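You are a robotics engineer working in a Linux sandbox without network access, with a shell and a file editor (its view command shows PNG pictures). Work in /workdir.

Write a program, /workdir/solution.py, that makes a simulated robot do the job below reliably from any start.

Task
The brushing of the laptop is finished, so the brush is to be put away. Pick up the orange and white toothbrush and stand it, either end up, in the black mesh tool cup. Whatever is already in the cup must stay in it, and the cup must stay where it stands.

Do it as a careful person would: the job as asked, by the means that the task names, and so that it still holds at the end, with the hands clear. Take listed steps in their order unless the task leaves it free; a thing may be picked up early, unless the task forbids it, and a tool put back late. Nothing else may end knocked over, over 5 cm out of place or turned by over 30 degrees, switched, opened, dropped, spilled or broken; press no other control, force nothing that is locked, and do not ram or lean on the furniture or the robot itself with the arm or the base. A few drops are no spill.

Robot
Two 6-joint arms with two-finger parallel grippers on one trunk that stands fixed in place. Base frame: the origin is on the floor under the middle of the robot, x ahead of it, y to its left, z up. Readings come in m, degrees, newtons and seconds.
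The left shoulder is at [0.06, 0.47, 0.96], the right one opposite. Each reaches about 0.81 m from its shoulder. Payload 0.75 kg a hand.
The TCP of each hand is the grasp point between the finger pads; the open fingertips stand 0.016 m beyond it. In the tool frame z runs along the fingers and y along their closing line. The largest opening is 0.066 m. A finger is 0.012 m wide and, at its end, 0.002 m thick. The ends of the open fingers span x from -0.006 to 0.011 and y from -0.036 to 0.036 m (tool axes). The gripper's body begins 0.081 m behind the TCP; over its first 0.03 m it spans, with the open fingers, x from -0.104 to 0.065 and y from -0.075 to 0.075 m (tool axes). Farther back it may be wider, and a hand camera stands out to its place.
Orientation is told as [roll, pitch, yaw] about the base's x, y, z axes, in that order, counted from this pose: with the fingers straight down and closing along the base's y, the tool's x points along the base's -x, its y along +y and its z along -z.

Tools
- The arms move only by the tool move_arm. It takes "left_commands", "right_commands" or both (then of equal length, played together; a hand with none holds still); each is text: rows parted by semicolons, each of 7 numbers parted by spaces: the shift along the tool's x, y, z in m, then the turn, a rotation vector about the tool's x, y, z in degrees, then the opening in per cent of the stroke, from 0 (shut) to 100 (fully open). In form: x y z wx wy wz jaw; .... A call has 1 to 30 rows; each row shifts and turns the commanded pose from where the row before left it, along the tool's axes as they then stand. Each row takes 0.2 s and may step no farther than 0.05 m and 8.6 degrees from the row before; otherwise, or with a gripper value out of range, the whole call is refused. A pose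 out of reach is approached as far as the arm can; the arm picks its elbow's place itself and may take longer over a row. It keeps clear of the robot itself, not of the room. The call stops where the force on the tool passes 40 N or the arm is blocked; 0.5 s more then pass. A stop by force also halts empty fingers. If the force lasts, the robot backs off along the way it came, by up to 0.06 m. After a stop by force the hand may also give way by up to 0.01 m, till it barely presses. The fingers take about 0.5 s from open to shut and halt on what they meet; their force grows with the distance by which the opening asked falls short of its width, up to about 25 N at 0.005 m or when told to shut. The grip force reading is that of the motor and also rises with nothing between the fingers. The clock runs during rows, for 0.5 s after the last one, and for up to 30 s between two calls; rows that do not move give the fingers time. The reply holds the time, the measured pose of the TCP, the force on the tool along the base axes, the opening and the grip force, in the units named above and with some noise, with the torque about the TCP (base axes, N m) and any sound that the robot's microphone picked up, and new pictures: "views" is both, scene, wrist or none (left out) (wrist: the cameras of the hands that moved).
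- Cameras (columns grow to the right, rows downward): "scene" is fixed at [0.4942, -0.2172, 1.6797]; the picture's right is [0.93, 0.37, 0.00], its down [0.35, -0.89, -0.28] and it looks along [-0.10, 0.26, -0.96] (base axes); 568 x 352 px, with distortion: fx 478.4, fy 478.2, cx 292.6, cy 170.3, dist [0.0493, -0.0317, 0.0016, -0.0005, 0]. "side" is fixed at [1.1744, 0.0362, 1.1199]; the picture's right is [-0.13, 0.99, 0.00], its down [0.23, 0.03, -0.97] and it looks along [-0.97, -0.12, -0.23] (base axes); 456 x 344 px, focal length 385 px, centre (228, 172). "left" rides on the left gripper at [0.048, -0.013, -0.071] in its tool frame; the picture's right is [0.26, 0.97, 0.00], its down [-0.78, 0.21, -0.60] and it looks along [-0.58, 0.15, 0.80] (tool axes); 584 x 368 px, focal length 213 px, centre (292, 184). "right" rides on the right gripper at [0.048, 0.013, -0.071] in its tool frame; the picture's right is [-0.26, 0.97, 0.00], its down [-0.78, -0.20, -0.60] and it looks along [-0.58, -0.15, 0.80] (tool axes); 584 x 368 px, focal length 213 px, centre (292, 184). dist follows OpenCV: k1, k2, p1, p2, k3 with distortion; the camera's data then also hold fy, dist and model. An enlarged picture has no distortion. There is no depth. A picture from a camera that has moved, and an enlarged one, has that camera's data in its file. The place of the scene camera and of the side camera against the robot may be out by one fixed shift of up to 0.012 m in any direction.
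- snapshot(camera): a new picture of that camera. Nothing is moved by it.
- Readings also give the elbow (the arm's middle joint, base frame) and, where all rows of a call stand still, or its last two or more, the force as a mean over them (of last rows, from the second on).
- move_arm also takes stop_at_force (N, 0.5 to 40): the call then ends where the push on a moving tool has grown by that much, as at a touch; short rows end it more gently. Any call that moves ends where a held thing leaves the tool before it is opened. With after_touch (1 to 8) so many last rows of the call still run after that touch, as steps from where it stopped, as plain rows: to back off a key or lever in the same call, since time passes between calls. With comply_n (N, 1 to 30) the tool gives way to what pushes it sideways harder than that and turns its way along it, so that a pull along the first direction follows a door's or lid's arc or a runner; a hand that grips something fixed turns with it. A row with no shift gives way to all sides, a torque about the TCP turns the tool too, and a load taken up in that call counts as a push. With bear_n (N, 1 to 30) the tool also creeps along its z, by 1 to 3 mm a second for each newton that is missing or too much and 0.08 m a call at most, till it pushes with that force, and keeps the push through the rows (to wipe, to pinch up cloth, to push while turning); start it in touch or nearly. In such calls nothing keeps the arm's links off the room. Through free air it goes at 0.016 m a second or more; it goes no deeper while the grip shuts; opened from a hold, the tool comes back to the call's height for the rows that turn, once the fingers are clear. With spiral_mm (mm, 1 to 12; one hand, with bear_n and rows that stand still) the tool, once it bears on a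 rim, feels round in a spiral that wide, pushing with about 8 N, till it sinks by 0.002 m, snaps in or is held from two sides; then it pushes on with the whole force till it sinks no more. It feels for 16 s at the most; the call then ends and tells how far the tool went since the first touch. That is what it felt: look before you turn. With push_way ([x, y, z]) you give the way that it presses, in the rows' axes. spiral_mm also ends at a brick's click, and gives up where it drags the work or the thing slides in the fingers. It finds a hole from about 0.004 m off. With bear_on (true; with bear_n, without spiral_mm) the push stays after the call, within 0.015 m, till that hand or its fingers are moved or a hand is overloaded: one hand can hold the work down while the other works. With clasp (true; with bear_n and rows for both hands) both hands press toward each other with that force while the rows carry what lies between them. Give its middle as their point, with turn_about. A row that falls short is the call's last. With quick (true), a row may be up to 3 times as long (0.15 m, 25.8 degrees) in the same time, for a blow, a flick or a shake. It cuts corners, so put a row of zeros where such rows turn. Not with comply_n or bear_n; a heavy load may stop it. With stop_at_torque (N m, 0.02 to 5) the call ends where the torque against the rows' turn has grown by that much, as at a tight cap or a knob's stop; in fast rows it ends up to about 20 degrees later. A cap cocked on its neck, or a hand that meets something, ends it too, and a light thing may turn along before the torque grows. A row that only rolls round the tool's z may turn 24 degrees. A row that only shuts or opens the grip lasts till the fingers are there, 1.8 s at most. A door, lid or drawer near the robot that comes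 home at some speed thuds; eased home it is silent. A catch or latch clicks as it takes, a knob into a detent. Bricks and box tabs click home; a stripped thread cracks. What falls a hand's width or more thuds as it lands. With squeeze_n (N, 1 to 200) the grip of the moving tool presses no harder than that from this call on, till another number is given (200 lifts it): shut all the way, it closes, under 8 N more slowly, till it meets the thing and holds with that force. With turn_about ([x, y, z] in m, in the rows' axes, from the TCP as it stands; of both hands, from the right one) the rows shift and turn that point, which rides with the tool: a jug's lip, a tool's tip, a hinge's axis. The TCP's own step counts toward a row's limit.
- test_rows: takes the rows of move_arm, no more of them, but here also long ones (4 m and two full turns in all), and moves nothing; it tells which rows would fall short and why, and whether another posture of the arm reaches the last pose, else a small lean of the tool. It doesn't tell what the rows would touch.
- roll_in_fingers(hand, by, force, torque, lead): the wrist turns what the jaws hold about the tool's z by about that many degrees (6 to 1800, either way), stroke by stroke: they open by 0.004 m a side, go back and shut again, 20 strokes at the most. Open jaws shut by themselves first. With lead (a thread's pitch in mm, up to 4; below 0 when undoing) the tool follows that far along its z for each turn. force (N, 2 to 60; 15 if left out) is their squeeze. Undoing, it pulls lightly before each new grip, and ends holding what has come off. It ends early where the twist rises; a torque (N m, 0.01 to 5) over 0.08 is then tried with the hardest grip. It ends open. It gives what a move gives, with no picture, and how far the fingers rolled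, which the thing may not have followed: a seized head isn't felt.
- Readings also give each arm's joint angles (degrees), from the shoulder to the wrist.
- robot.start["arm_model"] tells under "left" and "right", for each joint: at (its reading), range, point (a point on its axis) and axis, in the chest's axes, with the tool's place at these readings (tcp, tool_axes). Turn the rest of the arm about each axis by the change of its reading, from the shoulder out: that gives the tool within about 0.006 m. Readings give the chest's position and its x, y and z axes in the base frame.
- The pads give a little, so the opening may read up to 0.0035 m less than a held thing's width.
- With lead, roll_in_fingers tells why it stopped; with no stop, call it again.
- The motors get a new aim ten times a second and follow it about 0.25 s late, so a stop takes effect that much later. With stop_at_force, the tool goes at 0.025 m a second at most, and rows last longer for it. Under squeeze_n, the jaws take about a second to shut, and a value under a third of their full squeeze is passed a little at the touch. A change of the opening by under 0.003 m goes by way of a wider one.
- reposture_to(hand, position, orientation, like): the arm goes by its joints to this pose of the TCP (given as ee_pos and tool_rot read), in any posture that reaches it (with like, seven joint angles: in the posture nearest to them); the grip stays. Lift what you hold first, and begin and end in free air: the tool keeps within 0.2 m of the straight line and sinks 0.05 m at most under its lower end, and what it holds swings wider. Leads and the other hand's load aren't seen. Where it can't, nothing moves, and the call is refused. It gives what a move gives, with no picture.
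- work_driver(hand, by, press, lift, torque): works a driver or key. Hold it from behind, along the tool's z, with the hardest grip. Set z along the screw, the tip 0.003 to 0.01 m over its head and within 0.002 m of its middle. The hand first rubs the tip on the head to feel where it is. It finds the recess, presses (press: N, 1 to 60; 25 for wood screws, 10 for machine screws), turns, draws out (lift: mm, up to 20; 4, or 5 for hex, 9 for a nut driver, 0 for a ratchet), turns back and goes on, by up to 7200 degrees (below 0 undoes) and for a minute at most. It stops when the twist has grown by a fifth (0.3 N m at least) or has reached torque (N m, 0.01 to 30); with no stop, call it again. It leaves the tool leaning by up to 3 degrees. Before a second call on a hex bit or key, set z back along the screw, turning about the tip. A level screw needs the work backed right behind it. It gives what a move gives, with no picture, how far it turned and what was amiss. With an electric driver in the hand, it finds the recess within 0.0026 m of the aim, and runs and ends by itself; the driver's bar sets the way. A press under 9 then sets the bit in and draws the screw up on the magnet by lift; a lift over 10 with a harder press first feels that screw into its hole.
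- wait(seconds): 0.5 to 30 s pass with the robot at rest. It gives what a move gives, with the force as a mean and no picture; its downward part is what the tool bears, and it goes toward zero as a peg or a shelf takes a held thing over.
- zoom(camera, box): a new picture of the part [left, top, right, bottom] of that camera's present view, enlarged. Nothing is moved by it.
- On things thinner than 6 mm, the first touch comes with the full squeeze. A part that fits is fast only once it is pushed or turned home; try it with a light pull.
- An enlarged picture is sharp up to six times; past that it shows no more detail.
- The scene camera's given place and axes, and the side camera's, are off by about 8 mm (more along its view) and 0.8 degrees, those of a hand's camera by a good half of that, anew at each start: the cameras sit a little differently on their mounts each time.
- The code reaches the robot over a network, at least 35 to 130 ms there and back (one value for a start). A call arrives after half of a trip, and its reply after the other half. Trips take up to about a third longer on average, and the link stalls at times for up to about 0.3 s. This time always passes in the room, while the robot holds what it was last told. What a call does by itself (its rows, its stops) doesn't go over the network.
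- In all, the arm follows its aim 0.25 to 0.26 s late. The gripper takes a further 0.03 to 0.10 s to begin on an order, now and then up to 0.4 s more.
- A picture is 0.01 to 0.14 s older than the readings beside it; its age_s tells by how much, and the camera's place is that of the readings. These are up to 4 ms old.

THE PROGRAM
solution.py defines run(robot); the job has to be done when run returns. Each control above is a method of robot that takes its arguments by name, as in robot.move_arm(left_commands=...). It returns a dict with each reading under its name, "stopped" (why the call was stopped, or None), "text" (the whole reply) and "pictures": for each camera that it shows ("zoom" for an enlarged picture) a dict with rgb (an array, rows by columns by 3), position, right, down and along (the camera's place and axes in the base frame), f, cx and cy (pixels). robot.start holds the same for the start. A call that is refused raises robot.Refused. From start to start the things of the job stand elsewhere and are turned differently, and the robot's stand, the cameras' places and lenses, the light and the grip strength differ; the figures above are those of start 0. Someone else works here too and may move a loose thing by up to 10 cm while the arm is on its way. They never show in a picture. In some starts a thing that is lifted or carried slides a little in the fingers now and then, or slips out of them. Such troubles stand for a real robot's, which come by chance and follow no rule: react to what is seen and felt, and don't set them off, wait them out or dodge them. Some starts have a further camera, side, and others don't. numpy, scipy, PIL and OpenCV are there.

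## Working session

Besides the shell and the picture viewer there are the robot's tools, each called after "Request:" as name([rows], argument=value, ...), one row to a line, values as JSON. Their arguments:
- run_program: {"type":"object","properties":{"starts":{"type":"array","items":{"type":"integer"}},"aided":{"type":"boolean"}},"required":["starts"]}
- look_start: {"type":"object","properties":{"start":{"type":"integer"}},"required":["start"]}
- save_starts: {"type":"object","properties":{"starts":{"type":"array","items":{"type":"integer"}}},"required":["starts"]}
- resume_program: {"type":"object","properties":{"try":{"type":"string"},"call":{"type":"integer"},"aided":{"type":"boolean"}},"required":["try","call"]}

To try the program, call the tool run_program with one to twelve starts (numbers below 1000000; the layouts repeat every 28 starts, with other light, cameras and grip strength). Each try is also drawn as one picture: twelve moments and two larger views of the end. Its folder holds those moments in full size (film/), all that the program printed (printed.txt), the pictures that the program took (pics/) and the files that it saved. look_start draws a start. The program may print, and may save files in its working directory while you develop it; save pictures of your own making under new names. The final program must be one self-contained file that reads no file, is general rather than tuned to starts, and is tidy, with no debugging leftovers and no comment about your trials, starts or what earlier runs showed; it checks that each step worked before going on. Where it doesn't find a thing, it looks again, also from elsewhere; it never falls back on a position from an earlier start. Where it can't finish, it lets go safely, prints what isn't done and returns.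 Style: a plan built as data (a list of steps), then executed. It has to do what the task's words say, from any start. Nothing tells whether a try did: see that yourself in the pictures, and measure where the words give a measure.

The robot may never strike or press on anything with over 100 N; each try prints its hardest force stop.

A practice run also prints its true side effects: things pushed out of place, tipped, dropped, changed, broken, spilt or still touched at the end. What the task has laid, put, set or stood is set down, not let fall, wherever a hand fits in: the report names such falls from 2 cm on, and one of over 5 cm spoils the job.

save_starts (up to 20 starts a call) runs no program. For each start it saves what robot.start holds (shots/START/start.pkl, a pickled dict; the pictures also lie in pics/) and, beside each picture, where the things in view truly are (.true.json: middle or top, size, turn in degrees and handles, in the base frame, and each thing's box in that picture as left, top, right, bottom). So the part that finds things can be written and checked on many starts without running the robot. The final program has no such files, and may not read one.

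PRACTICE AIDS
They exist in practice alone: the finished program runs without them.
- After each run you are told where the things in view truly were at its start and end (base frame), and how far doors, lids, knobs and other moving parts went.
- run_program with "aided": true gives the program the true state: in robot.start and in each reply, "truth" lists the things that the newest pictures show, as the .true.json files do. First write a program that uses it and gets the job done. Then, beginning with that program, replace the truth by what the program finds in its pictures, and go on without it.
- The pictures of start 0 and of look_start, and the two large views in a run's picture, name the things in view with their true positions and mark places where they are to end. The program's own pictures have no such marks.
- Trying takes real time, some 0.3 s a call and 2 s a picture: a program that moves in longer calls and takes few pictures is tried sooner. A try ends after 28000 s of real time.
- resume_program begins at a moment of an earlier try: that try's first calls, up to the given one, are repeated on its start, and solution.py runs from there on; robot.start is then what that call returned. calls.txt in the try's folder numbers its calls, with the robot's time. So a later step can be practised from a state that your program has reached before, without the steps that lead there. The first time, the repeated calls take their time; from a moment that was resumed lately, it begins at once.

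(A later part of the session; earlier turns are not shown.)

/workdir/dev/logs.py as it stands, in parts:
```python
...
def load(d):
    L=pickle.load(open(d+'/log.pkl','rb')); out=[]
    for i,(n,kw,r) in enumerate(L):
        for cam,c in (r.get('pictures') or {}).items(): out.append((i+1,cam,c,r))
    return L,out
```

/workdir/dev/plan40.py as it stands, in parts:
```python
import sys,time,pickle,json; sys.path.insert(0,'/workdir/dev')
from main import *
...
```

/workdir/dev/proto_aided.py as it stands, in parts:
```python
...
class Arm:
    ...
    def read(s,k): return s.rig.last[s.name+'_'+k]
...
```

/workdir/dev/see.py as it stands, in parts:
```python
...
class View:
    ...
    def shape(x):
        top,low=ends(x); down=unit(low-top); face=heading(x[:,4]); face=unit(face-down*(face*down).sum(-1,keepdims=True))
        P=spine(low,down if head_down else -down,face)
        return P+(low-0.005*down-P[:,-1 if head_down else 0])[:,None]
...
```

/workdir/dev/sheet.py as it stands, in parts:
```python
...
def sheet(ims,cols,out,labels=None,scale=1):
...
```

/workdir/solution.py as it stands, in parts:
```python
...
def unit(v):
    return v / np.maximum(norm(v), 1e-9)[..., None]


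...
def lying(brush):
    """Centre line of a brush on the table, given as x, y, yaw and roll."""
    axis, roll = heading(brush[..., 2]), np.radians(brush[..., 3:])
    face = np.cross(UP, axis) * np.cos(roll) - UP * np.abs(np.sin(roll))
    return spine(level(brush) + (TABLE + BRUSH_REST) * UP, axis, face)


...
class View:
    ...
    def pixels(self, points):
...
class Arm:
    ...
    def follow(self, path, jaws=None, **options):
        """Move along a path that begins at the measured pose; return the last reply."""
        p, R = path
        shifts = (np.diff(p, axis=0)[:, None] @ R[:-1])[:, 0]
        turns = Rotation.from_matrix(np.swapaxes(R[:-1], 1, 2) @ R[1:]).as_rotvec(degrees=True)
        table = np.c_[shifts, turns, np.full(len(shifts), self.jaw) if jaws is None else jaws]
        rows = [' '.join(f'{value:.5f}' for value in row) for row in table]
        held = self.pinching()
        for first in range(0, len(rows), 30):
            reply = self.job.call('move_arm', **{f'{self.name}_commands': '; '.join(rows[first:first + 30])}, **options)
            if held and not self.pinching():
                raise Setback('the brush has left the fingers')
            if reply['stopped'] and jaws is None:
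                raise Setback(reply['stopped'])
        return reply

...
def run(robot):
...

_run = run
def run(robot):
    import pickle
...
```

View /workdir/runs/007_start2/film.png

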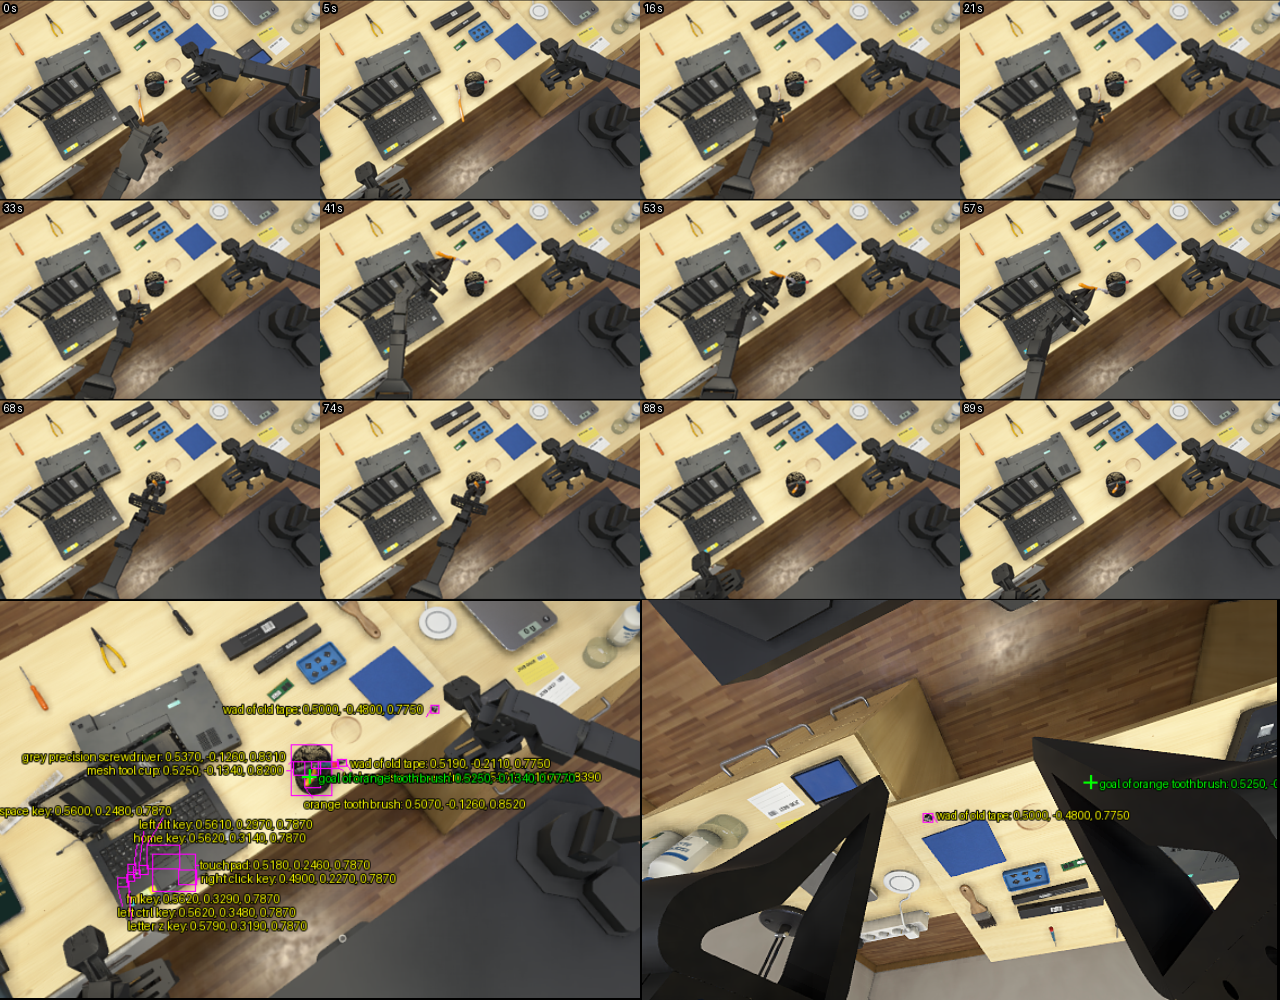

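```bash
cd /workdir; cat dev/sheet.py; python3 - <<'E'
import pickle
s,log=pickle.load(open('runs/007_start2/log.pkl','rb'))
print(s.keys())
print(log[34][2].keys())
print(log[34][2]['truth'][:3])
print(log[33][2].keys())
print(log[33][2].get('truth'))
E
```

```text
import sys,pickle,numpy as np
from PIL import Image, ImageDraw
def sheet(ims,cols,out,labels=None,scale=1):
    w=max(i.shape[1] for i in ims);h=max(i.shape[0] for i in ims)
    rows=(len(ims)+cols-1)//cols
    S=Image.new('RGB',(w*cols,h*rows))
    for k,i in enumerate(ims):
        im=Image.fromarray(i)
        if labels: ImageDraw.Draw(im).text((3,3),str(labels[k]),fill=(255,0,255))
        S.paste(im,((k%cols)*w,(k//cols)*h))
    if scale!=1: S=S.resize((int(S.width*scale),int(S.height*scale)),Image.LANCZOS)
    S.save(out)
if __name__=='__main__':
    cam=sys.argv[1]; ids=[int(a) for a in sys.argv[3:]]
    sheet([pickle.load(open(f'shots/{i}/start.pkl','rb'))['pictures'][cam]['rgb'] for i in ids],3,sys.argv[2],ids)
dict_keys(['stopped', 'text', 'clock', 'left_ee_pos', 'left_tool_rot', 'left_ft_force', 'left_torque', 'left_grip_width', 'left_finger_force', 'left_joint angles', 'left_elbow', 'right_ee_pos', 'right_tool_rot', 'right_ft_force', 'right_torque', 'right_grip_width', 'right_finger_force', 'right_joint angles', 'right_elbow', 'chest position', 'chest axes', 'truth', 'pictures', 'arm_model'])
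dict_keys(['stopped', 'text', '2.85 times; it has an f, cx and cy of its own', 'truth', 'pictures'])
[{'name': 'orange toothbrush', 'centre': [0.553, -0.075, 1.07], 'size': [0.19, 0.015, 0.019], 'yaw': -102.0, 'tilt': 99, 'foot_top_z': [0.982, 1.158]}, {'name': 'mesh tool cup', 'centre': [0.53, -0.13, 0.82], 'size': [0.088, 0.088, 0.101], 'yaw': -90.0, 'tilt': 0, 'foot_top_z': [0.77, 0.871]}, {'name': 'row of bristles', 'centre': [0.544, -0.107, 1.012], 'moves': 'turns', 'axis': [-0.13, 0.87, -0.47], 'pivot': [0.549, -0.107, 1.011], 'now': -0.0, 'shut_open': [-55.0, 55.0]}]
dict_keys(['stopped', 'text', 'clock', 'left_ee_pos', 'left_tool_rot', 'left_ft_force', 'left_torque', 'left_grip_width', 'left_finger_force', 'left_joint angles', 'left_elbow', 'right_ee_pos', 'right_tool_rot', 'right_ft_force', 'right_torque', 'right_grip_width', 'right_finger_force', 'right_joint angles', 'right_elbow', "left joints allow a turn about the tool's z of", 'chest position', 'chest axes', 'truth', 'pictures'])
[{'name': 'orange toothbrush', 'centre': [0.553, -0.075, 1.07], 'size': [0.19, 0.015, 0.019], 'yaw': -102.0, 'tilt': 99, 'foot_top_z': [0.982, 1.158]}, {'name': 'mesh tool cup', 'centre': [0.53, -0.13, 0.82], 'size': [0.088, 0.088, 0.101], 'yaw': -90.0, 'tilt': 0, 'foot_top_z': [0.77, 0.871]}, {'name': 'row of bristles', 'centre': [0.544, -0.107, 1.012], 'moves': 'turns', 'axis': [-0.13, 0.87, -0.47], 'pivot': [0.549, -0.107, 1.011], 'now': -0.0, 'shut_open': [-55.0, 55.0]}, {'name': 'row of bristles', 'centre': [0.543, -0.108, 1.009], 'moves': 'turns', 'axis': [-0.13, 0.87, -0.47], 'pivot': [0.549, -0.108, 1.008], 'now': -0.0, 'shut_open': [-55.0, 55.0]}, {'name': 'row of bristles', 'centre': [0.543, -0.11, 1.007], 'moves': 'turns', 'axis': [-0.13, 0.87, -0.47], 'pivot': [0.548,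 -0.11, 1.006], 'now': -0.0, 'shut_open': [-55.0, 55.0]}, {'name': 'row of bristles', 'centre': [0.543, -0.111, 1.004], 'moves': 'turns', 'axis': [-0.13, 0.87, -0.47], 'pivot': [0.548, -0.111, 1.003], 'now': -0.0, 'shut_open': [-55.0, 55.0]}, {'name': 'row of bristles', 'centre': [0.543, -0.113, 1.002], 'moves': 'turns', 'axis': [-0.13, 0.87, -0.47], 'pivot': [0.548, -0.112, 1.001], 'now': -0.0, 'shut_open': [-55.0, 55.0]}, {'name': 'row of bristles', 'centre': [0.542, -0.114, 0.999], 'moves': 'turns', 'axis': [-0.13, 0.87, -0.47], 'pivot': [0.547, -0.114, 0.998], 'now': -0.0, 'shut_open': [-55.0, 55.0]}, {'name': 'row of bristles', 'centre': [0.542, -0.116, 0.996], 'moves': 'turns', 'axis': [-0.13, 0.87, -0.47], 'pivot': [0.547, -0.115, 0.996], 'now': -0.0, 'shut_open': [-55.0, 55.0]}, {'name': 'row of bristles', 'centre': [0.542, -0.117, 0.994], 'moves': 'turns', 'axis': [-0.13, 0.87, -0.47], 'pivot': [0.547, -0.116, 0.993], 'now': -0.0, 'shut_open': [-55.0, 55.0]}, {'name': 'grey precision screwdriver', 'centre': [0.54, -0.123, 0.83], 'size': [0.011, 0.011, 0.139], 'yaw': -143.0, 'tilt': 36, 'foot_top_z': [0.77, 0.891]}, {'name': 'teal precision screwdriver', 'centre': [0.524, -0.146, 0.84], 'size': [0.014, 0.014, 0.156], 'yaw': -98.0, 'tilt': 33, 'foot_top_z': [0.769, 0.91]}, {'name': 'right arrow key', 'centre': [0.547, 0.106, 0.787], 'handles': [[0.547, 0.106, 0.788]], 'moves': 'slides', 'axis': [0.0, 0.0, -1.0], 'now': -0.0, 'shut_open': [0.0, 0.001]}, {'name': 'page down key', 'centre': [0.559, 0.105, 0.787], 'handles': [[0.559, 0.105, 0.788]], 'moves': 'slides', 'axis': [0.0, 0.0, -1.0], 'now': -0.0, 'shut_open': [0.0, 0.001]}, {'name': 'backslash key', 'centre': [0.609, 0.107, 0.787], 'handles': [[0.609, 0.107, 0.788]], 'moves': 'slides', 'axis': [0.0, 0.0, -1.0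], 'now': -0.0, 'shut_open': [0.0, 0.001]}, {'name': 'enter key', 'centre': [0.592, 0.114, 0.787], 'handles': [[0.592, 0.114, 0.788]], 'moves': 'slides', 'axis': [0.0, 0.0, -1.0], 'now': -0.0, 'shut_open': [0.0, 0.001]}]
```

```bash
cd /workdir; cat > dev/replay.py <<'E'
"""python3 dev/replay.py RUN [-v] [-p out.png] : replay a logged run with its own solution.py"""
import sys,pickle,numpy as np,cv2,importlib.util,os
sys.path.insert(0,'/workdir/dev')
from sheet import sheet
np.set_printoptions(precision=3,suppress=True,linewidth=200)
def load(path):
    src=open(path).read().split('\n_run = run')[0]
    import types
    m=types.ModuleType('sol'); exec(compile(src,path,'exec'),m.__dict__); return m
def thing(r,name):
    for t in r.get('truth',[]) if isinstance(r,dict) else []:
        if t['name']==name: return t
def ends(t):
    """true handle end and head end of the brush (approx)"""
    return t
def replay(run,verbose=False,out=None,src=None):
    start,log=pickle.load(open(run+'/log.pkl','rb'))
    M=load(src or run+'/solution.py')
    st={'i':0,'step':''}; ims=[];labs=[]
    class Refused(Exception): pass
    class End(BaseException): pass
    class R:
        def __getattr__(self,name):
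            def f(**kw):
                if st['i']>=len(log): raise End
                n,k,r=log[st['i']]; st['i']+=1
                if n!=name: print('DIVERGED',st['i'],n,name); raise End
                if isinstance(r,str): print(st['i'],'REFUSED',r); raise Refused(r)
                st['last']=r
                if name=='move_arm':
                    a='left' if 'left_commands' in k else 'right'
                    b=thing(r,'orange toothbrush'); c=thing(r,'mesh tool cup')
                    if verbose or r['stopped']:
                        print(f"{st['i']:3d} {st['step'][:9]:9s} {a[0]} n={k[a+'_commands'].count(';')+1:2d}",np.array(r[a+'_ee_pos'])*1000//1,'F',np.round(r[a+'_ft_force']).astype(int),'w',r[a+'_grip_width'],
                          'B',b and (b['centre'],b['yaw'],b['tilt'],b['foot_top_z'][0]),'C',c and (c['centre'][:2],c['tilt']),r['stopped'] or '',[ (x,r[x]) for x in r if 'sound' in x or 'heard' in x] or '')
                return r
            return f
    robot=R(); R.start=start; R.Refused=Refused
    def draw(view,lines,col):
        im=view.picture['rgb'].copy()
        for line,c in zip(lines,col):
            for u in view.pixels(line): cv2.circle(im,(int(round(u[0])),int(round(u[1]))),1,c,-1)
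        return im
    fh=M.find_held_brush
    def find_held(view,pinch,tip,hd,*a,**k):
        sp,stp,m=fh(view,pinch,tip,hd,*a,**k)[:3]
        print(f"   [{st['i']}] held match {m:.2f} dpinch",(sp-pinch)*1000//1,'dtip',(stp-tip)*1000//1,'tip',stp)
        ims.append(draw(view,[np.linspace(pinch,tip,12),np.linspace(sp,stp,12)],[(0,0,255),(0,255,0)]));labs.append(f"{st['i']} {m:.2f}")
        return sp,stp,m
    M.find_held_brush=find_held
    tl=M.track_lying_brush
    def track(view,brush,pivot,radius):
        b,m=tl(view,brush,pivot,radius)
        print(f"   [{st['i']}] wrist match {m:.2f}",b,'d',(b-brush)[:2]*1000//1)
        if os.environ.get('WRIST'): ims.append(draw(view,[M.lying(brush),M.lying(b)],[(0,0,255),(0,255,0)]));labs.append(f"{st['i']} {m:.2f}")
        return b,m
    M.track_lying_brush=track
    ms=M.match_standing_brush
    def standing(view,cup):
        m=ms(view,cup); print(f"   [{st['i']}] standing {m:.2f}"); ims.append(view.picture['rgb']);labs.append(f"{st['i']} stand {m:.2f}"); return m
    M.match_standing_brush=standing
    def wrap(s):
        def act(job):
            st['step']=s.name; st['job']=job
            r=s.action(job)
            if 'reach' in s.name: print('   grip',job.grip.arm.name,job.grip[1:])
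            if 'upright' in s.name: print('   way',job.way,'axis',M.unit(job.posture@(M.PINCH-job.tip)),'toolz',job.posture[:,2],'shift',job.room.shift)
            return r
        return s._replace(action=act)
    M.PLAN=[wrap(s) for s in M.PLAN]
    try: M.run(robot)
    except End: pass
    if out and ims:
        ims=[cv2.resize(i,(int(i.shape[1]*368/i.shape[0]),368)) for i in ims]
        sheet(ims,4 if ims[0].shape[1]<400 else 3,out,labs)
    return M,st
if __name__=='__main__':
    a=sys.argv[1:]
    out=a[a.index('-p')+1] if '-p' in a else None
    src=a[a.index('-s')+1] if '-s' in a else None
    replay(a[0],'-v' in a,out,src)
E
python3 dev/replay.py runs/007_start2 -v -p /tmp/a.png
```

```text
  1 clear the l n=12 [ 280.  329. 1078.] F [ 9 -6  6] w 0.066 B ([0.513, -0.031, 0.777], -22.0, 83, 0.767) C ([0.53, -0.13], 0)  
  2 clear the r n= 6 [ 283. -327. 1078.] F [10  7  5] w 0.066 B ([0.513, -0.031, 0.777], -22.0, 83, 0.767) C ([0.53, -0.13], 0)  
  6 reach for l n=16 [439.  34. 906.] F [-10  12   0] w 0.0363 B ([0.513, -0.031, 0.777], -22.0, 83, 0.767) C ([0.53, -0.13], 0)  
   grip left (12, True, np.float64(30.0), np.float64(-15.0), 55)
   [7] wrist match 0.40 [  0.521  -0.019 -22.19  -30.   ] d [ 5. 15.]
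  9 centre th l n= 7 [465.  20. 851.] F [-12  12   2] w 0.0363 B ([0.513, -0.031, 0.777], -22.0, 83, 0.767) C ([0.53, -0.13], 0)  
   [10] wrist match 0.70 [  0.528  -0.023 -22.19  -30.   ] d [ 6. -4.]
 11 centre th l n= 4 [486.   5. 826.] F [-14  14   2] w 0.0363 B ([0.513, -0.031, 0.777], -22.0, 83, 0.767) C ([0.53, -0.13], 0)  
   [12] wrist match 0.67 [  0.534  -0.026 -22.69  -30.   ] d [ 6. -4.]
 13 pinch it  l n= 4 [506. -12. 814.] F [-16  16   2] w 0.0363 B ([0.513, -0.031, 0.777], -22.0, 83, 0.767) C ([0.53, -0.13], 0)  
 14 pinch it  l n= 1 [506. -11. 812.] F [-15  15   3] w 0.0363 B ([0.513, -0.031, 0.777], -22.0, 83, 0.767) C ([0.53, -0.13], 0)  
 15 pinch it  l n= 1 [507. -12. 810.] F [-10  10   5] w 0.0363 B ([0.513, -0.031, 0.777], -22.0, 83, 0.767) C ([0.53, -0.13], 0)  
 16 pinch it  l n= 1 [507. -12. 805.] F [-10  10   4] w 0.0363 B ([0.513, -0.031, 0.777], -22.0, 83, 0.767) C ([0.53, -0.13], 0)  
 17 pinch it  l n= 1 [507. -12. 803.] F [-8  9  4] w 0.0363 B ([0.513, -0.031, 0.777], -22.0, 83, 0.767) C ([0.53, -0.13], 0)  
 18 pinch it  l n= 1 [507. -12. 801.] F [-7  9  4] w 0.0363 B ([0.513, -0.031, 0.777], -22.0, 83, 0.767) C ([0.53, -0.13], 0)  
 19 pinch it  l n= 1 [507. -12. 797.] F [-8  9  5] w 0.0363 B ([0.513, -0.031, 0.777], -22.0, 83, 0.767) C ([0.53, -0.13], 0)  
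 20 pinch it  l n= 1 [508. -13. 797.] F [-1  1  5] w 0.0363 B ([0.513, -0.031, 0.777], -22.0, 83, 0.767) C ([0.53, -0.13], 0)  
 21 pinch it  l n= 1 [508. -13. 795.] F [1 0 4] w 0.0363 B ([0.513, -0.031, 0.777], -22.0, 83, 0.767) C ([0.53, -0.13], 0)  
 22 pinch it  l n= 1 [508. -13. 792.] F [ 4 -3  4] w 0.0363 B ([0.513, -0.031, 0.777], -22.0, 83, 0.767) C ([0.53, -0.13], 0)  
 23 pinch it  l n= 1 [508. -12. 789.] F [ 4 -4  4] w 0.0363 B ([0.513, -0.031, 0.777], -22.0, 83, 0.767) C ([0.53, -0.13], 0)  
 24 pinch it  l n= 1 [507. -12. 786.] F [ 4 -2  5] w 0.0363 B ([0.513, -0.031, 0.777], -22.0, 83, 0.767) C ([0.53, -0.13], 0)  
 25 pinch it  l n= 1 [508. -13. 785.] F [2 0 7] w 0.0363 B ([0.513, -0.031, 0.777], -22.0, 83, 0.767) C ([0.53, -0.13], 0)  
 26 pinch it  l n= 1 [508. -13. 785.] F [ 1  0 10] w 0.0362 B ([0.513, -0.031, 0.777], -22.0, 83, 0.767) C ([0.53, -0.13], 0)  
 27 pinch it  l n= 4 [509. -12. 783.] F [1 1 8] w 0.0184 B ([0.513, -0.031, 0.777], -22.0, 83, 0.767) C ([0.53, -0.13], 0)  
 28 pinch it  l n= 1 [509. -12. 783.] F [ 2 -1 10] w 0.0189 B ([0.513, -0.031, 0.777], -22.0, 83, 0.767) C ([0.53, -0.13], 0)  
 29 pinch it  l n= 1 [509. -12. 783.] F [ 0  2 15] w 0.0189 B ([0.513, -0.031, 0.777], -22.0, 83, 0.767) C ([0.53, -0.13], 0)  
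 30 pinch it  l n= 1 [509. -11. 783.] F [ 16 -16   3] w 0.0179 B ([0.513, -0.031, 0.777], -22.0, 83, 0.767) C ([0.53, -0.13], 0)  
 31 pinch it  l n= 4 [509. -10. 782.] F [ 5 -2  5] w 0.0101 B ([0.514, -0.028, 0.777], -22.0, 82, 0.767) C ([0.53, -0.13], 0)  
 32 lift it   l n= 6 [500.  -4. 808.] F [ 2  0 -7] w 0.0101 B ([0.505, -0.022, 0.803], -23.0, 83, 0.791) C ([0.53, -0.13], 0)  
 33 turn the  l n=30 [ 541.  -52. 1148.] F [ 4 -1  6] w 0.0101 B ([0.543, -0.068, 1.145], -102.0, 99, 1.057) C ([0.53, -0.13], 0)  
 34 turn the  l n= 3 [ 551.  -58. 1075.] F [ 3 -2  4] w 0.0101 B ([0.553, -0.075, 1.07], -102.0, 99, 0.982) C ([0.53, -0.13], 0)  
   [35] held match 0.52 dpinch [17.  0.  0.] dtip [-24. -25.  32.] tip [ 0.497 -0.157  1.001]
   way [-0.906  0.423  0.   ] axis [0.455 0.627 0.632] toolz [ 0.139 -0.981 -0.138] shift [-0.002 -0.009  0.   ]
 36 guide its l n= 3 [ 575.  -34. 1070.] F [-25  14  -1] w 0.0101 B ([0.576, -0.049, 1.064], -103.0, 99, 0.976) C ([0.53, -0.13], 0)  
 37 guide its l n=12 [577. -34. 983.] F [ 3 -3  4] w 0.0101 B ([0.579, -0.05, 0.975], -106.0, 100, 0.886) C ([0.53, -0.13], 0)  
   [38] held match 0.63 dpinch [5. 4. 0.] dtip [ 27.  17. -22.] tip [ 0.55  -0.112  0.885]
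 39 guide its l n= 5 [550. -53. 967.] F [ 23 -15  -6] w 0.0101 B ([0.551, -0.069, 0.958], -111.0, 102, 0.868) C ([0.525, -0.134], 0)  
   [40] held match 0.87 dpinch [10.  4.  0.] dtip [27. 11. -9.] tip [ 0.546 -0.118  0.86 ]
 41 guide its l n= 7 [ 523.  -65. 1009.] F [ 20 -14  -5] w 0.0101 B ([0.524, -0.081, 1.001], -107.0, 101, 0.911) C ([0.525, -0.134], 0)  
   [42] held match 0.66 dpinch [-4. -2.  0.] dtip [-27. -11.  12.] tip [ 0.495 -0.142  0.915]
Could not guide its tip into the cup: the tip is not over the free part of the cup.
 43 look at t l n= 4 [ 522.  -64. 1040.] F [ 8 -5 -6] w 0.0101 B ([0.523, -0.08, 1.033], -108.0, 101, 0.944) C ([0.525, -0.134], 0)  
 44 look at t l n= 4 [ 468.   -3. 1097.] F [ 15 -12   0] w 0.0101 B ([0.47, -0.018, 1.089], -106.0, 100, 1.0) C ([0.525, -0.134], 0)  
 47 turn the  l n= 5 [ 519.  -69. 1060.] F [-16  14  -2] w 0.0101 B ([0.524, -0.082, 1.053], -80.0, 90, 0.961) C ([0.525, -0.134], 0)  
   [48] held match 0.78 dpinch [ 1. -2.  0.] dtip [18. 10. -7.] tip [ 0.533 -0.123  0.945]
   way [-0.866  0.5    0.   ] axis [0.008 0.337 0.941] toolz [ 0.249 -0.933 -0.261] shift [ 0.011 -0.001  0.   ]
 49 guide its l n= 2 [ 505.  -83. 1049.] F [12 -9  2] w 0.0101 B ([0.51, -0.096, 1.043], -81.0, 90, 0.95) C ([0.525, -0.134], 0)  
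 50 guide its l n= 5 [ 501.  -82. 1030.] F [ 4 -4  5] w 0.0101 B ([0.506, -0.095, 1.023], -79.0, 90, 0.93) C ([0.525, -0.134], 0)  
   [51] held match 0.76 dpinch [2. 2. 0.] dtip [ 0.  2. -1.] tip [ 0.518 -0.133  0.915]
 52 guide its l n= 8 [503. -86. 975.] F [ 2 -3  4] w 0.0101 B ([0.507, -0.098, 0.965], -81.0, 90, 0.872) C ([0.525, -0.134], 0)  
   [53] held match 0.71 dpinch [-3. -2.  0.] dtip [ 8.  3. -2.] tip [ 0.526 -0.131  0.858]
 54 set it on l n= 9 [ 492. -106.  943.] F [-1  3  4] w 0.0101 B ([0.491, -0.115, 0.927], -61.0, 90, 0.833) C ([0.525, -0.134], 0)  
 55 set it on l n= 1 [ 491. -106.  938.] F [-4  9  4] w 0.0101 B ([0.49, -0.115, 0.921], -63.0, 90, 0.827) C ([0.525, -0.134], 0)  
 56 set it on l n= 1 [ 490. -107.  932.] F [-9 16  3] w 0.0101 B ([0.488, -0.116, 0.916], -63.0, 90, 0.821) C ([0.525, -0.134], 0)  
 57 set it on l n= 1 [ 490. -107.  929.] F [-8 17  4] w 0.0101 B ([0.488, -0.117, 0.912], -63.0, 90, 0.817) C ([0.525, -0.134], 0)  
 58 set it on l n= 1 [ 491. -109.  926.] F [-9 17  4] w 0.0101 B ([0.489, -0.119, 0.909], -64.0, 90, 0.815) C ([0.525, -0.134], 0)  
 59 set it on l n= 1 [ 491. -111.  923.] F [-8 17  4] w 0.0101 B ([0.49, -0.12, 0.906], -64.0, 90, 0.811) C ([0.525, -0.134], 0)  
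 60 set it on l n= 1 [ 491. -111.  921.] F [-9 13  4] w 0.0101 B ([0.49, -0.12, 0.904], -63.0, 90, 0.809) C ([0.525, -0.134], 0)  
 61 set it on l n= 1 [ 492. -112.  917.] F [-10  16   4] w 0.0101 B ([0.49, -0.121, 0.9], -64.0, 90, 0.806) C ([0.525, -0.134], 0)  
 62 set it on l n= 1 [ 492. -112.  916.] F [-4  8  4] w 0.0101 B ([0.49, -0.121, 0.899], -64.0, 90, 0.805) C ([0.525, -0.134], 0)  
 63 set it on l n= 1 [ 492. -112.  915.] F [-4  3  4] w 0.0101 B ([0.491, -0.122, 0.898], -63.0, 90, 0.804) C ([0.525, -0.134], 0)  
 64 let go an l n= 1 [ 492. -112.  914.] F [-6  8  2] w 0.0101 B ([0.49, -0.122, 0.898], -63.0, 90, 0.803) C ([0.525, -0.134], 0)  
 65 let go an l n= 4 [ 492. -112.  914.] F [-1  2  4] w 0.0329 B ([0.507, -0.126, 0.852], -51.0, 81, 0.768) C ([0.525, -0.134], 0)  
 66 let go an l n=11 [442. -44. 950.] F [ 11 -14  -5] w 0.0329 B ([0.507, -0.126, 0.852], -51.0, 81, 0.768) C ([0.525, -0.134], 0)  
 67 let go an l n=30 [ 275.  257. 1077.] F [ 9 -8  4] w 0.0329 B ([0.507, -0.126, 0.852], -51.0, 81, 0.768) C ([0.525, -0.134], 0)  
 68 let go an l n= 3 [ 280.  331. 1084.] F [ 9 -7  5] w 0.0329 B ([0.507, -0.126, 0.852], -51.0, 81, 0.768) C ([0.525, -0.134], 0)  
   [69] standing 0.72
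The toothbrush stands in the cup.
```

View /tmp/a.png

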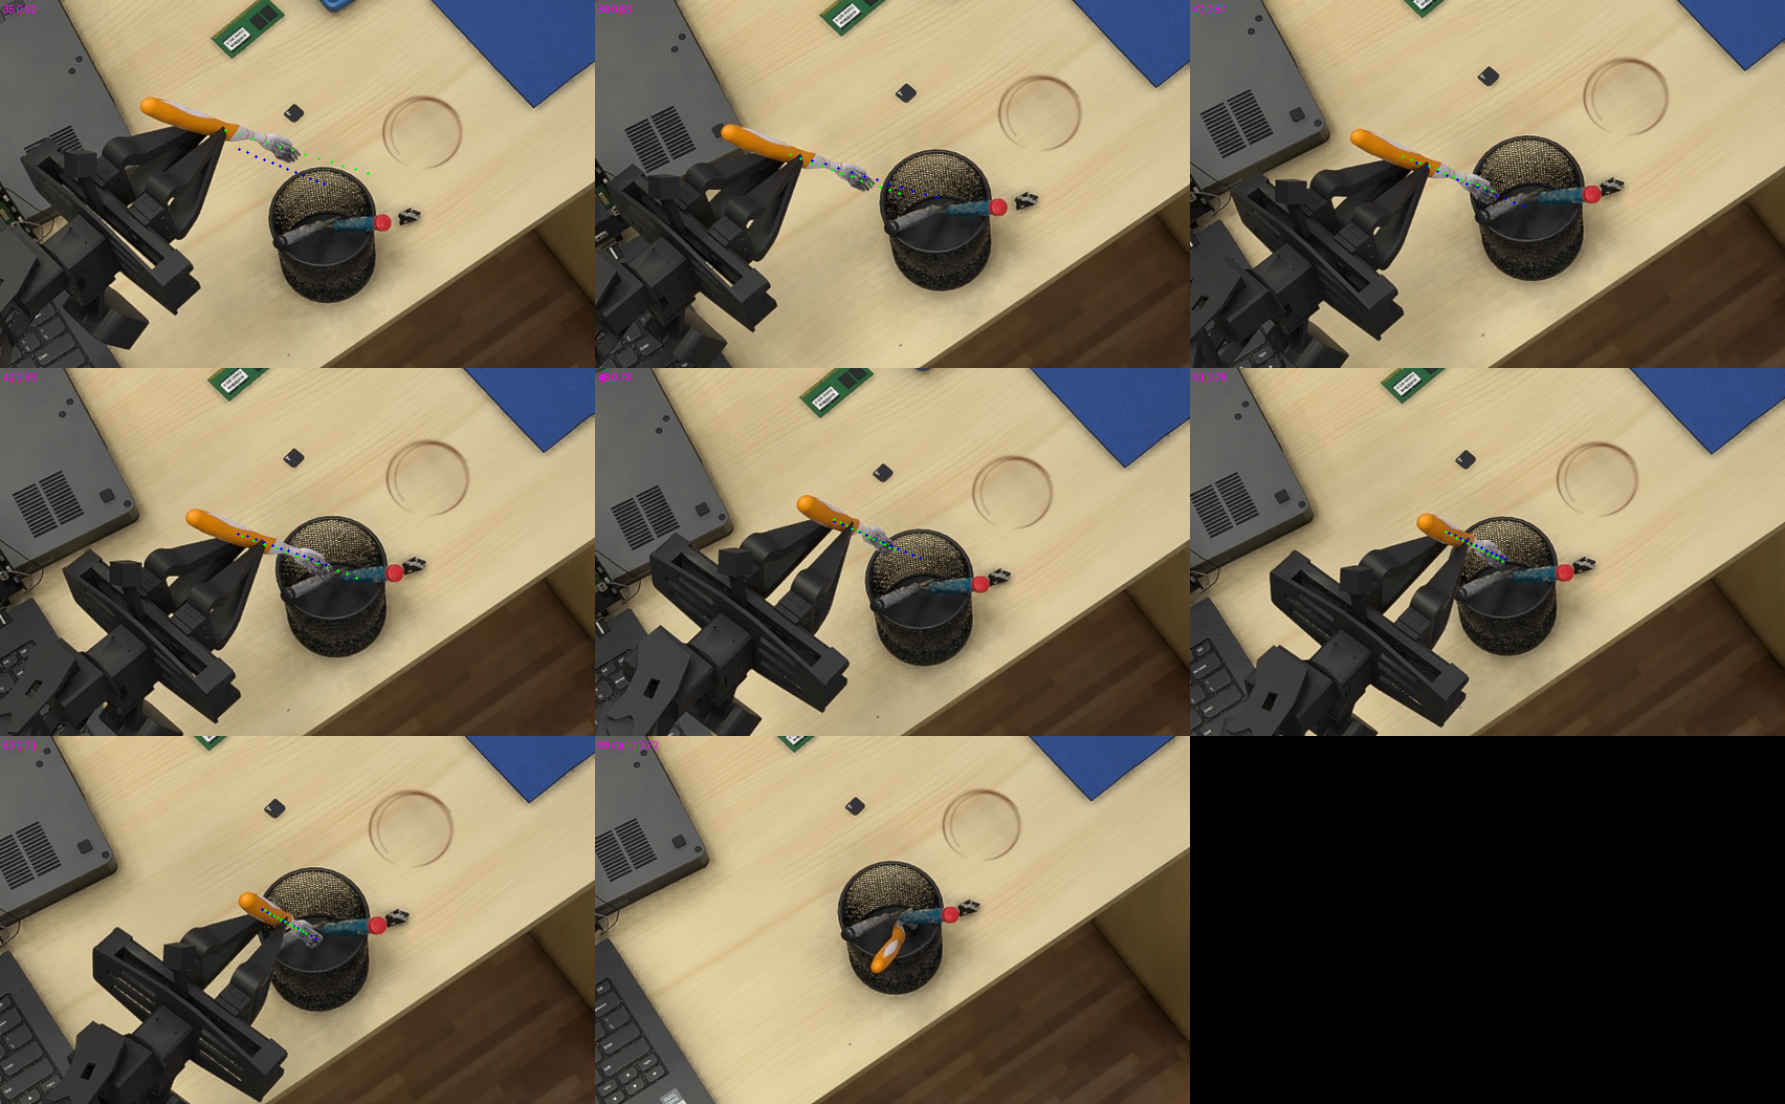

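```bash
cd /workdir; WRIST=1 python3 dev/replay.py runs/007_start12 -v -p /tmp/b.png | cut -c1-170; python3 - <<'E'
import sys; sys.path.insert(0,'dev')
import os; os.environ['WRIST']='1'
import replay,io,contextlib
with contextlib.redirect_stdout(io.StringIO()): replay.replay('runs/007_start2',False,'/tmp/a.png')
from PIL import Image
a=Image.open('/tmp/a.png'); b=Image.open('/tmp/b.png')
S=Image.new('RGB',(a.width,368*3)); S.paste(a.crop((0,0,a.width,368)),(0,0)); S.paste(b.crop((0,0,a.width,736)),(0,368)); S.save('/tmp/c.png')
E
```

```text
  1 clear the l n=13 [ 281.  329. 1078.] F [ 8 -8  7] w 0.0661 B ([0.541, -0.005, 0.777], -160.0, 83, 0.767) C ([0.53, -0.13], 0)  
  2 clear the r n= 7 [ 281. -331. 1080.] F [8 6 6] w 0.0661 B ([0.541, -0.005, 0.777], -160.0, 83, 0.767) C ([0.53, -0.13], 0)  
  6 reach for r n=18 [448. -21. 903.] F [-10 -14   0] w 0.0359 B ([0.541, -0.005, 0.777], -160.0, 83, 0.767) C ([0.53, -0.13], 0)  
   grip right (26, False, np.float64(30.0), np.float64(-5.0), 55)
   [7] wrist match 0.68 [  0.538  -0.    204.131   0.   ] d [-17.   3.]
  9 centre th r n= 6 [462. -12. 857.] F [0 2 4] w 0.0359 B ([0.541, -0.005, 0.777], -160.0, 83, 0.767) C ([0.53, -0.13], 0)  
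   [10] wrist match 0.74 [  0.541   0.003 204.131   0.   ] d [2. 3.]
 11 centre th r n= 4 [479. -12. 820.] F [-13 -19   2] w 0.0359 B ([0.541, -0.005, 0.777], -160.0, 83, 0.767) C ([0.53, -0.13], 0)  
   [12] wrist match 0.74 [  0.538   0.003 204.131   0.   ] d [-3. -1.]
 13 pinch it  r n= 3 [496.  -7. 810.] F [-15 -21   2] w 0.0359 B ([0.541, -0.005, 0.777], -160.0, 83, 0.767) C ([0.53, -0.13], 0)  
 14 pinch it  r n= 1 [496.  -7. 808.] F [-13 -14   3] w 0.0359 B ([0.541, -0.005, 0.777], -160.0, 83, 0.767) C ([0.53, -0.13], 0)  
 15 pinch it  r n= 1 [496.  -8. 804.] F [-14 -17   4] w 0.0359 B ([0.541, -0.005, 0.777], -160.0, 83, 0.767) C ([0.53, -0.13], 0)  
 16 pinch it  r n= 1 [497.  -7. 801.] F [-13 -16   4] w 0.0359 B ([0.541, -0.005, 0.777], -160.0, 83, 0.767) C ([0.53, -0.13], 0)  
 17 pinch it  r n= 1 [497.  -7. 799.] F [-13 -15   4] w 0.0359 B ([0.541, -0.005, 0.777], -160.0, 83, 0.767) C ([0.53, -0.13], 0)  
 18 pinch it  r n= 1 [498.  -6. 797.] F [-5 -6  4] w 0.0359 B ([0.541, -0.005, 0.777], -160.0, 83, 0.767) C ([0.53, -0.13], 0)  
 19 pinch it  r n= 1 [499.  -6. 797.] F [-1  0  4] w 0.0359 B ([0.541, -0.005, 0.777], -160.0, 83, 0.767) C ([0.53, -0.13], 0)  
 20 pinch it  r n= 1 [498.  -6. 791.] F [ -9 -11   6] w 0.0359 B ([0.541, -0.005, 0.777], -160.0, 83, 0.767) C ([0.53, -0.13], 0)  
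 21 pinch it  r n= 1 [498.  -6. 790.] F [-15 -18   8] w 0.0359 B ([0.541, -0.005, 0.777], -160.0, 83, 0.767) C ([0.53, -0.13], 0)  
 22 pinch it  r n= 1 [499.  -5. 790.] F [ -9 -10   9] w 0.0357 B ([0.541, -0.005, 0.777], -160.0, 83, 0.767) C ([0.53, -0.13], 0)  
 23 pinch it  r n= 1 [499.  -5. 790.] F [15 17  4] w 0.0358 B ([0.541, -0.005, 0.777], -160.0, 83, 0.767) C ([0.53, -0.13], 0)  
 24 pinch it  r n= 4 [496.  -3. 790.] F [ 6 11  2] w 0.0064 B ([0.539, 0.002, 0.777], -154.0, 82, 0.768) C ([0.53, -0.13], 0)  
 25 lift it   r n= 6 [493.  -9. 823.] F [-3 -1 -9] w 0.0064 B ([0.535, -0.004, 0.81], -154.0, 83, 0.799) C ([0.53, -0.13], 0)  
 26 turn the  r n=30 [ 463.  -92. 1090.] F [ 5 10  4] w 0.0064 B ([0.488, -0.118, 1.044], 123.0, 85, 0.95) C ([0.53, -0.13], 0)  
 27 turn the  r n= 1 [ 462.  -93. 1080.] F [3 5 5] w 0.0064 B ([0.488, -0.119, 1.035], 125.0, 86, 0.941) C ([0.53, -0.13], 0)  
   [28] held match 0.70 dpinch [ 1. -6.  0.] dtip [-14. -22.  -1.] tip [ 0.517 -0.146  0.957]
   way [-0.906  0.423  0.   ] axis [-0.2    0.325  0.924] toolz [ 0.855 -0.498 -0.145] shift [ 0.017 -0.009  0.   ]
 29 guide its r n= 2 [ 473.  -71. 1076.] F [-10 -22  -3] w 0.0064 B ([0.499, -0.096, 1.031], 125.0, 85, 0.937) C ([0.53, -0.13], 0)  
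 30 guide its r n= 7 [ 476.  -67. 1028.] F [0 3 5] w 0.0064 B ([0.502, -0.094, 0.982], 120.0, 84, 0.889) C ([0.53, -0.13], 0)  
   [31] held match 0.75 dpinch [ 2. -4.  0.] dtip [ 1. -1. -2.] tip [ 0.53  -0.124  0.905]
 32 guide its r n= 7 [476. -68. 980.] F [1 4 5] w 0.0064 B ([0.501, -0.097, 0.936], 119.0, 84, 0.843) C ([0.53, -0.13], 0)  
   [33] held match 0.77 dpinch [ 0. -2.  0.] dtip [-1.  0. -1.] tip [ 0.529 -0.125  0.857]
 34 set it on r n= 8 [ 484. -100.  912.] F [ 9 19 -8] w 0.0062 B ([0.508, -0.124, 0.867], 140.0, 90, 0.773) C ([0.53, -0.13], 0)  
 35 set it on r n= 1 [488. -97. 919.] F [-5 -8 -1] w 0.0062 B ([0.511, -0.12, 0.874], 143.0, 91, 0.78) C ([0.53, -0.13], 0)  
 36 set it on r n= 1 [490. -97. 922.] F [ -8 -12   0] w 0.0062 B ([0.513, -0.119, 0.876], 145.0, 91, 0.782) C ([0.53, -0.13], 0)  
 37 set it on r n= 1 [490. -96. 922.] F [-10 -14   4] w 0.0062 B ([0.514, -0.119, 0.877], 146.0, 91, 0.782) C ([0.53, -0.13], 0)  
 38 let go an r n= 1 [490. -95. 923.] F [ -9 -14   2] w 0.0064 B ([0.514, -0.118, 0.878], 147.0, 91, 0.783) C ([0.53, -0.13], 0)  
 39 let go an r n= 4 [490. -95. 924.] F [ -8 -14   2] w 0.0328 B ([0.514, -0.113, 0.867], 138.0, 93, 0.772) C ([0.53, -0.13], 0)  
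 40 let go an r n=10 [412. -60. 953.] F [ 2  2 -8] w 0.0328 B ([0.512, -0.133, 0.851], -150.0, 116, 0.766) C ([0.53, -0.13], 0)  
 41 let go an r n=23 [ 281. -331. 1084.] F [10  6  5] w 0.0328 B ([0.512, -0.133, 0.851], -150.0, 116, 0.766) C ([0.53, -0.13], 0)  
   [42] standing 0.71
The toothbrush stands in the cup.
```

View /tmp/c.png

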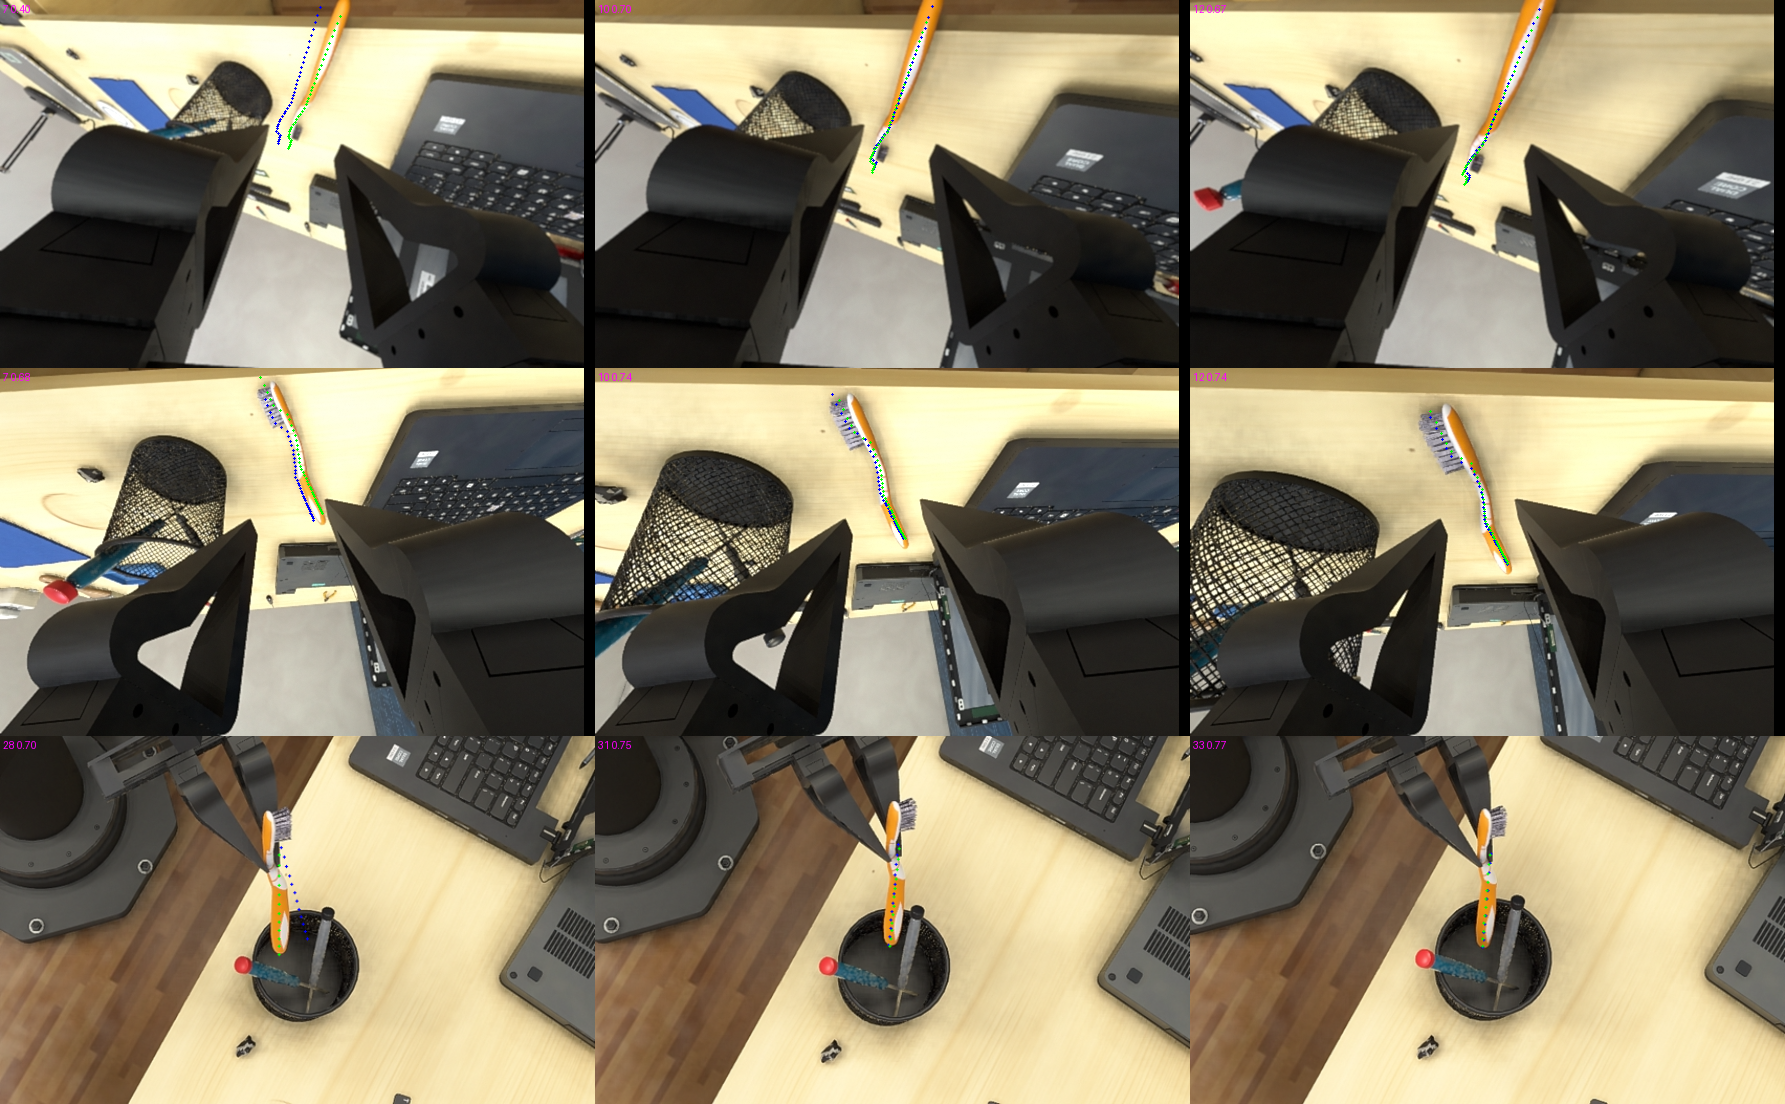

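```bash
cd /workdir; cat dev/logs.py; ls runs/006_start3/pics | grep png
```

```text
import pickle,numpy as np,re
def load(d):
    L=pickle.load(open(d+'/log.pkl','rb')); out=[]
    for i,(n,kw,r) in enumerate(L):
        for cam,c in (r.get('pictures') or {}).items(): out.append((i+1,cam,c,r))
    return L,out
000_left.png
000_right.png
000_scene.png
000_side.png
003_scene.png
004_zoom.png
007_right.png
007_scene.png
009_right.png
011_right.png
013_right.png
014_right.png
015_right.png
015_scene.png
016_zoom.png
021_right.png
022_zoom.png
024_zoom.png
038_zoom.png
040_right.png
042_zoom.png
```

```bash
cd /workdir; python3 - <<'E'
import sys; sys.path.insert(0,'dev')
from logs import load
from sheet import sheet
ims=[];labs=[]
for s in (2,3,4,5,8,9):
    L,out=load(f'runs/006_start{s}')
    w=[(i,c,r) for i,cam,c,r in out if cam in('left','right') and r.get(cam+'_grip_width',1)<0.02]
    print(s,[i for i,_,_ in w])
    for i,c,r in w[:3]: ims.append(c['rgb']);labs.append((s,i))
sheet(ims,3,'/tmp/a.png',labs,0.8)
E
```

```text
2 [11, 12, 13]
3 [11, 12, 13]
4 [11, 12, 13]
5 [12, 13, 14]
8 [12, 13, 14]
9 [13, 14]
```

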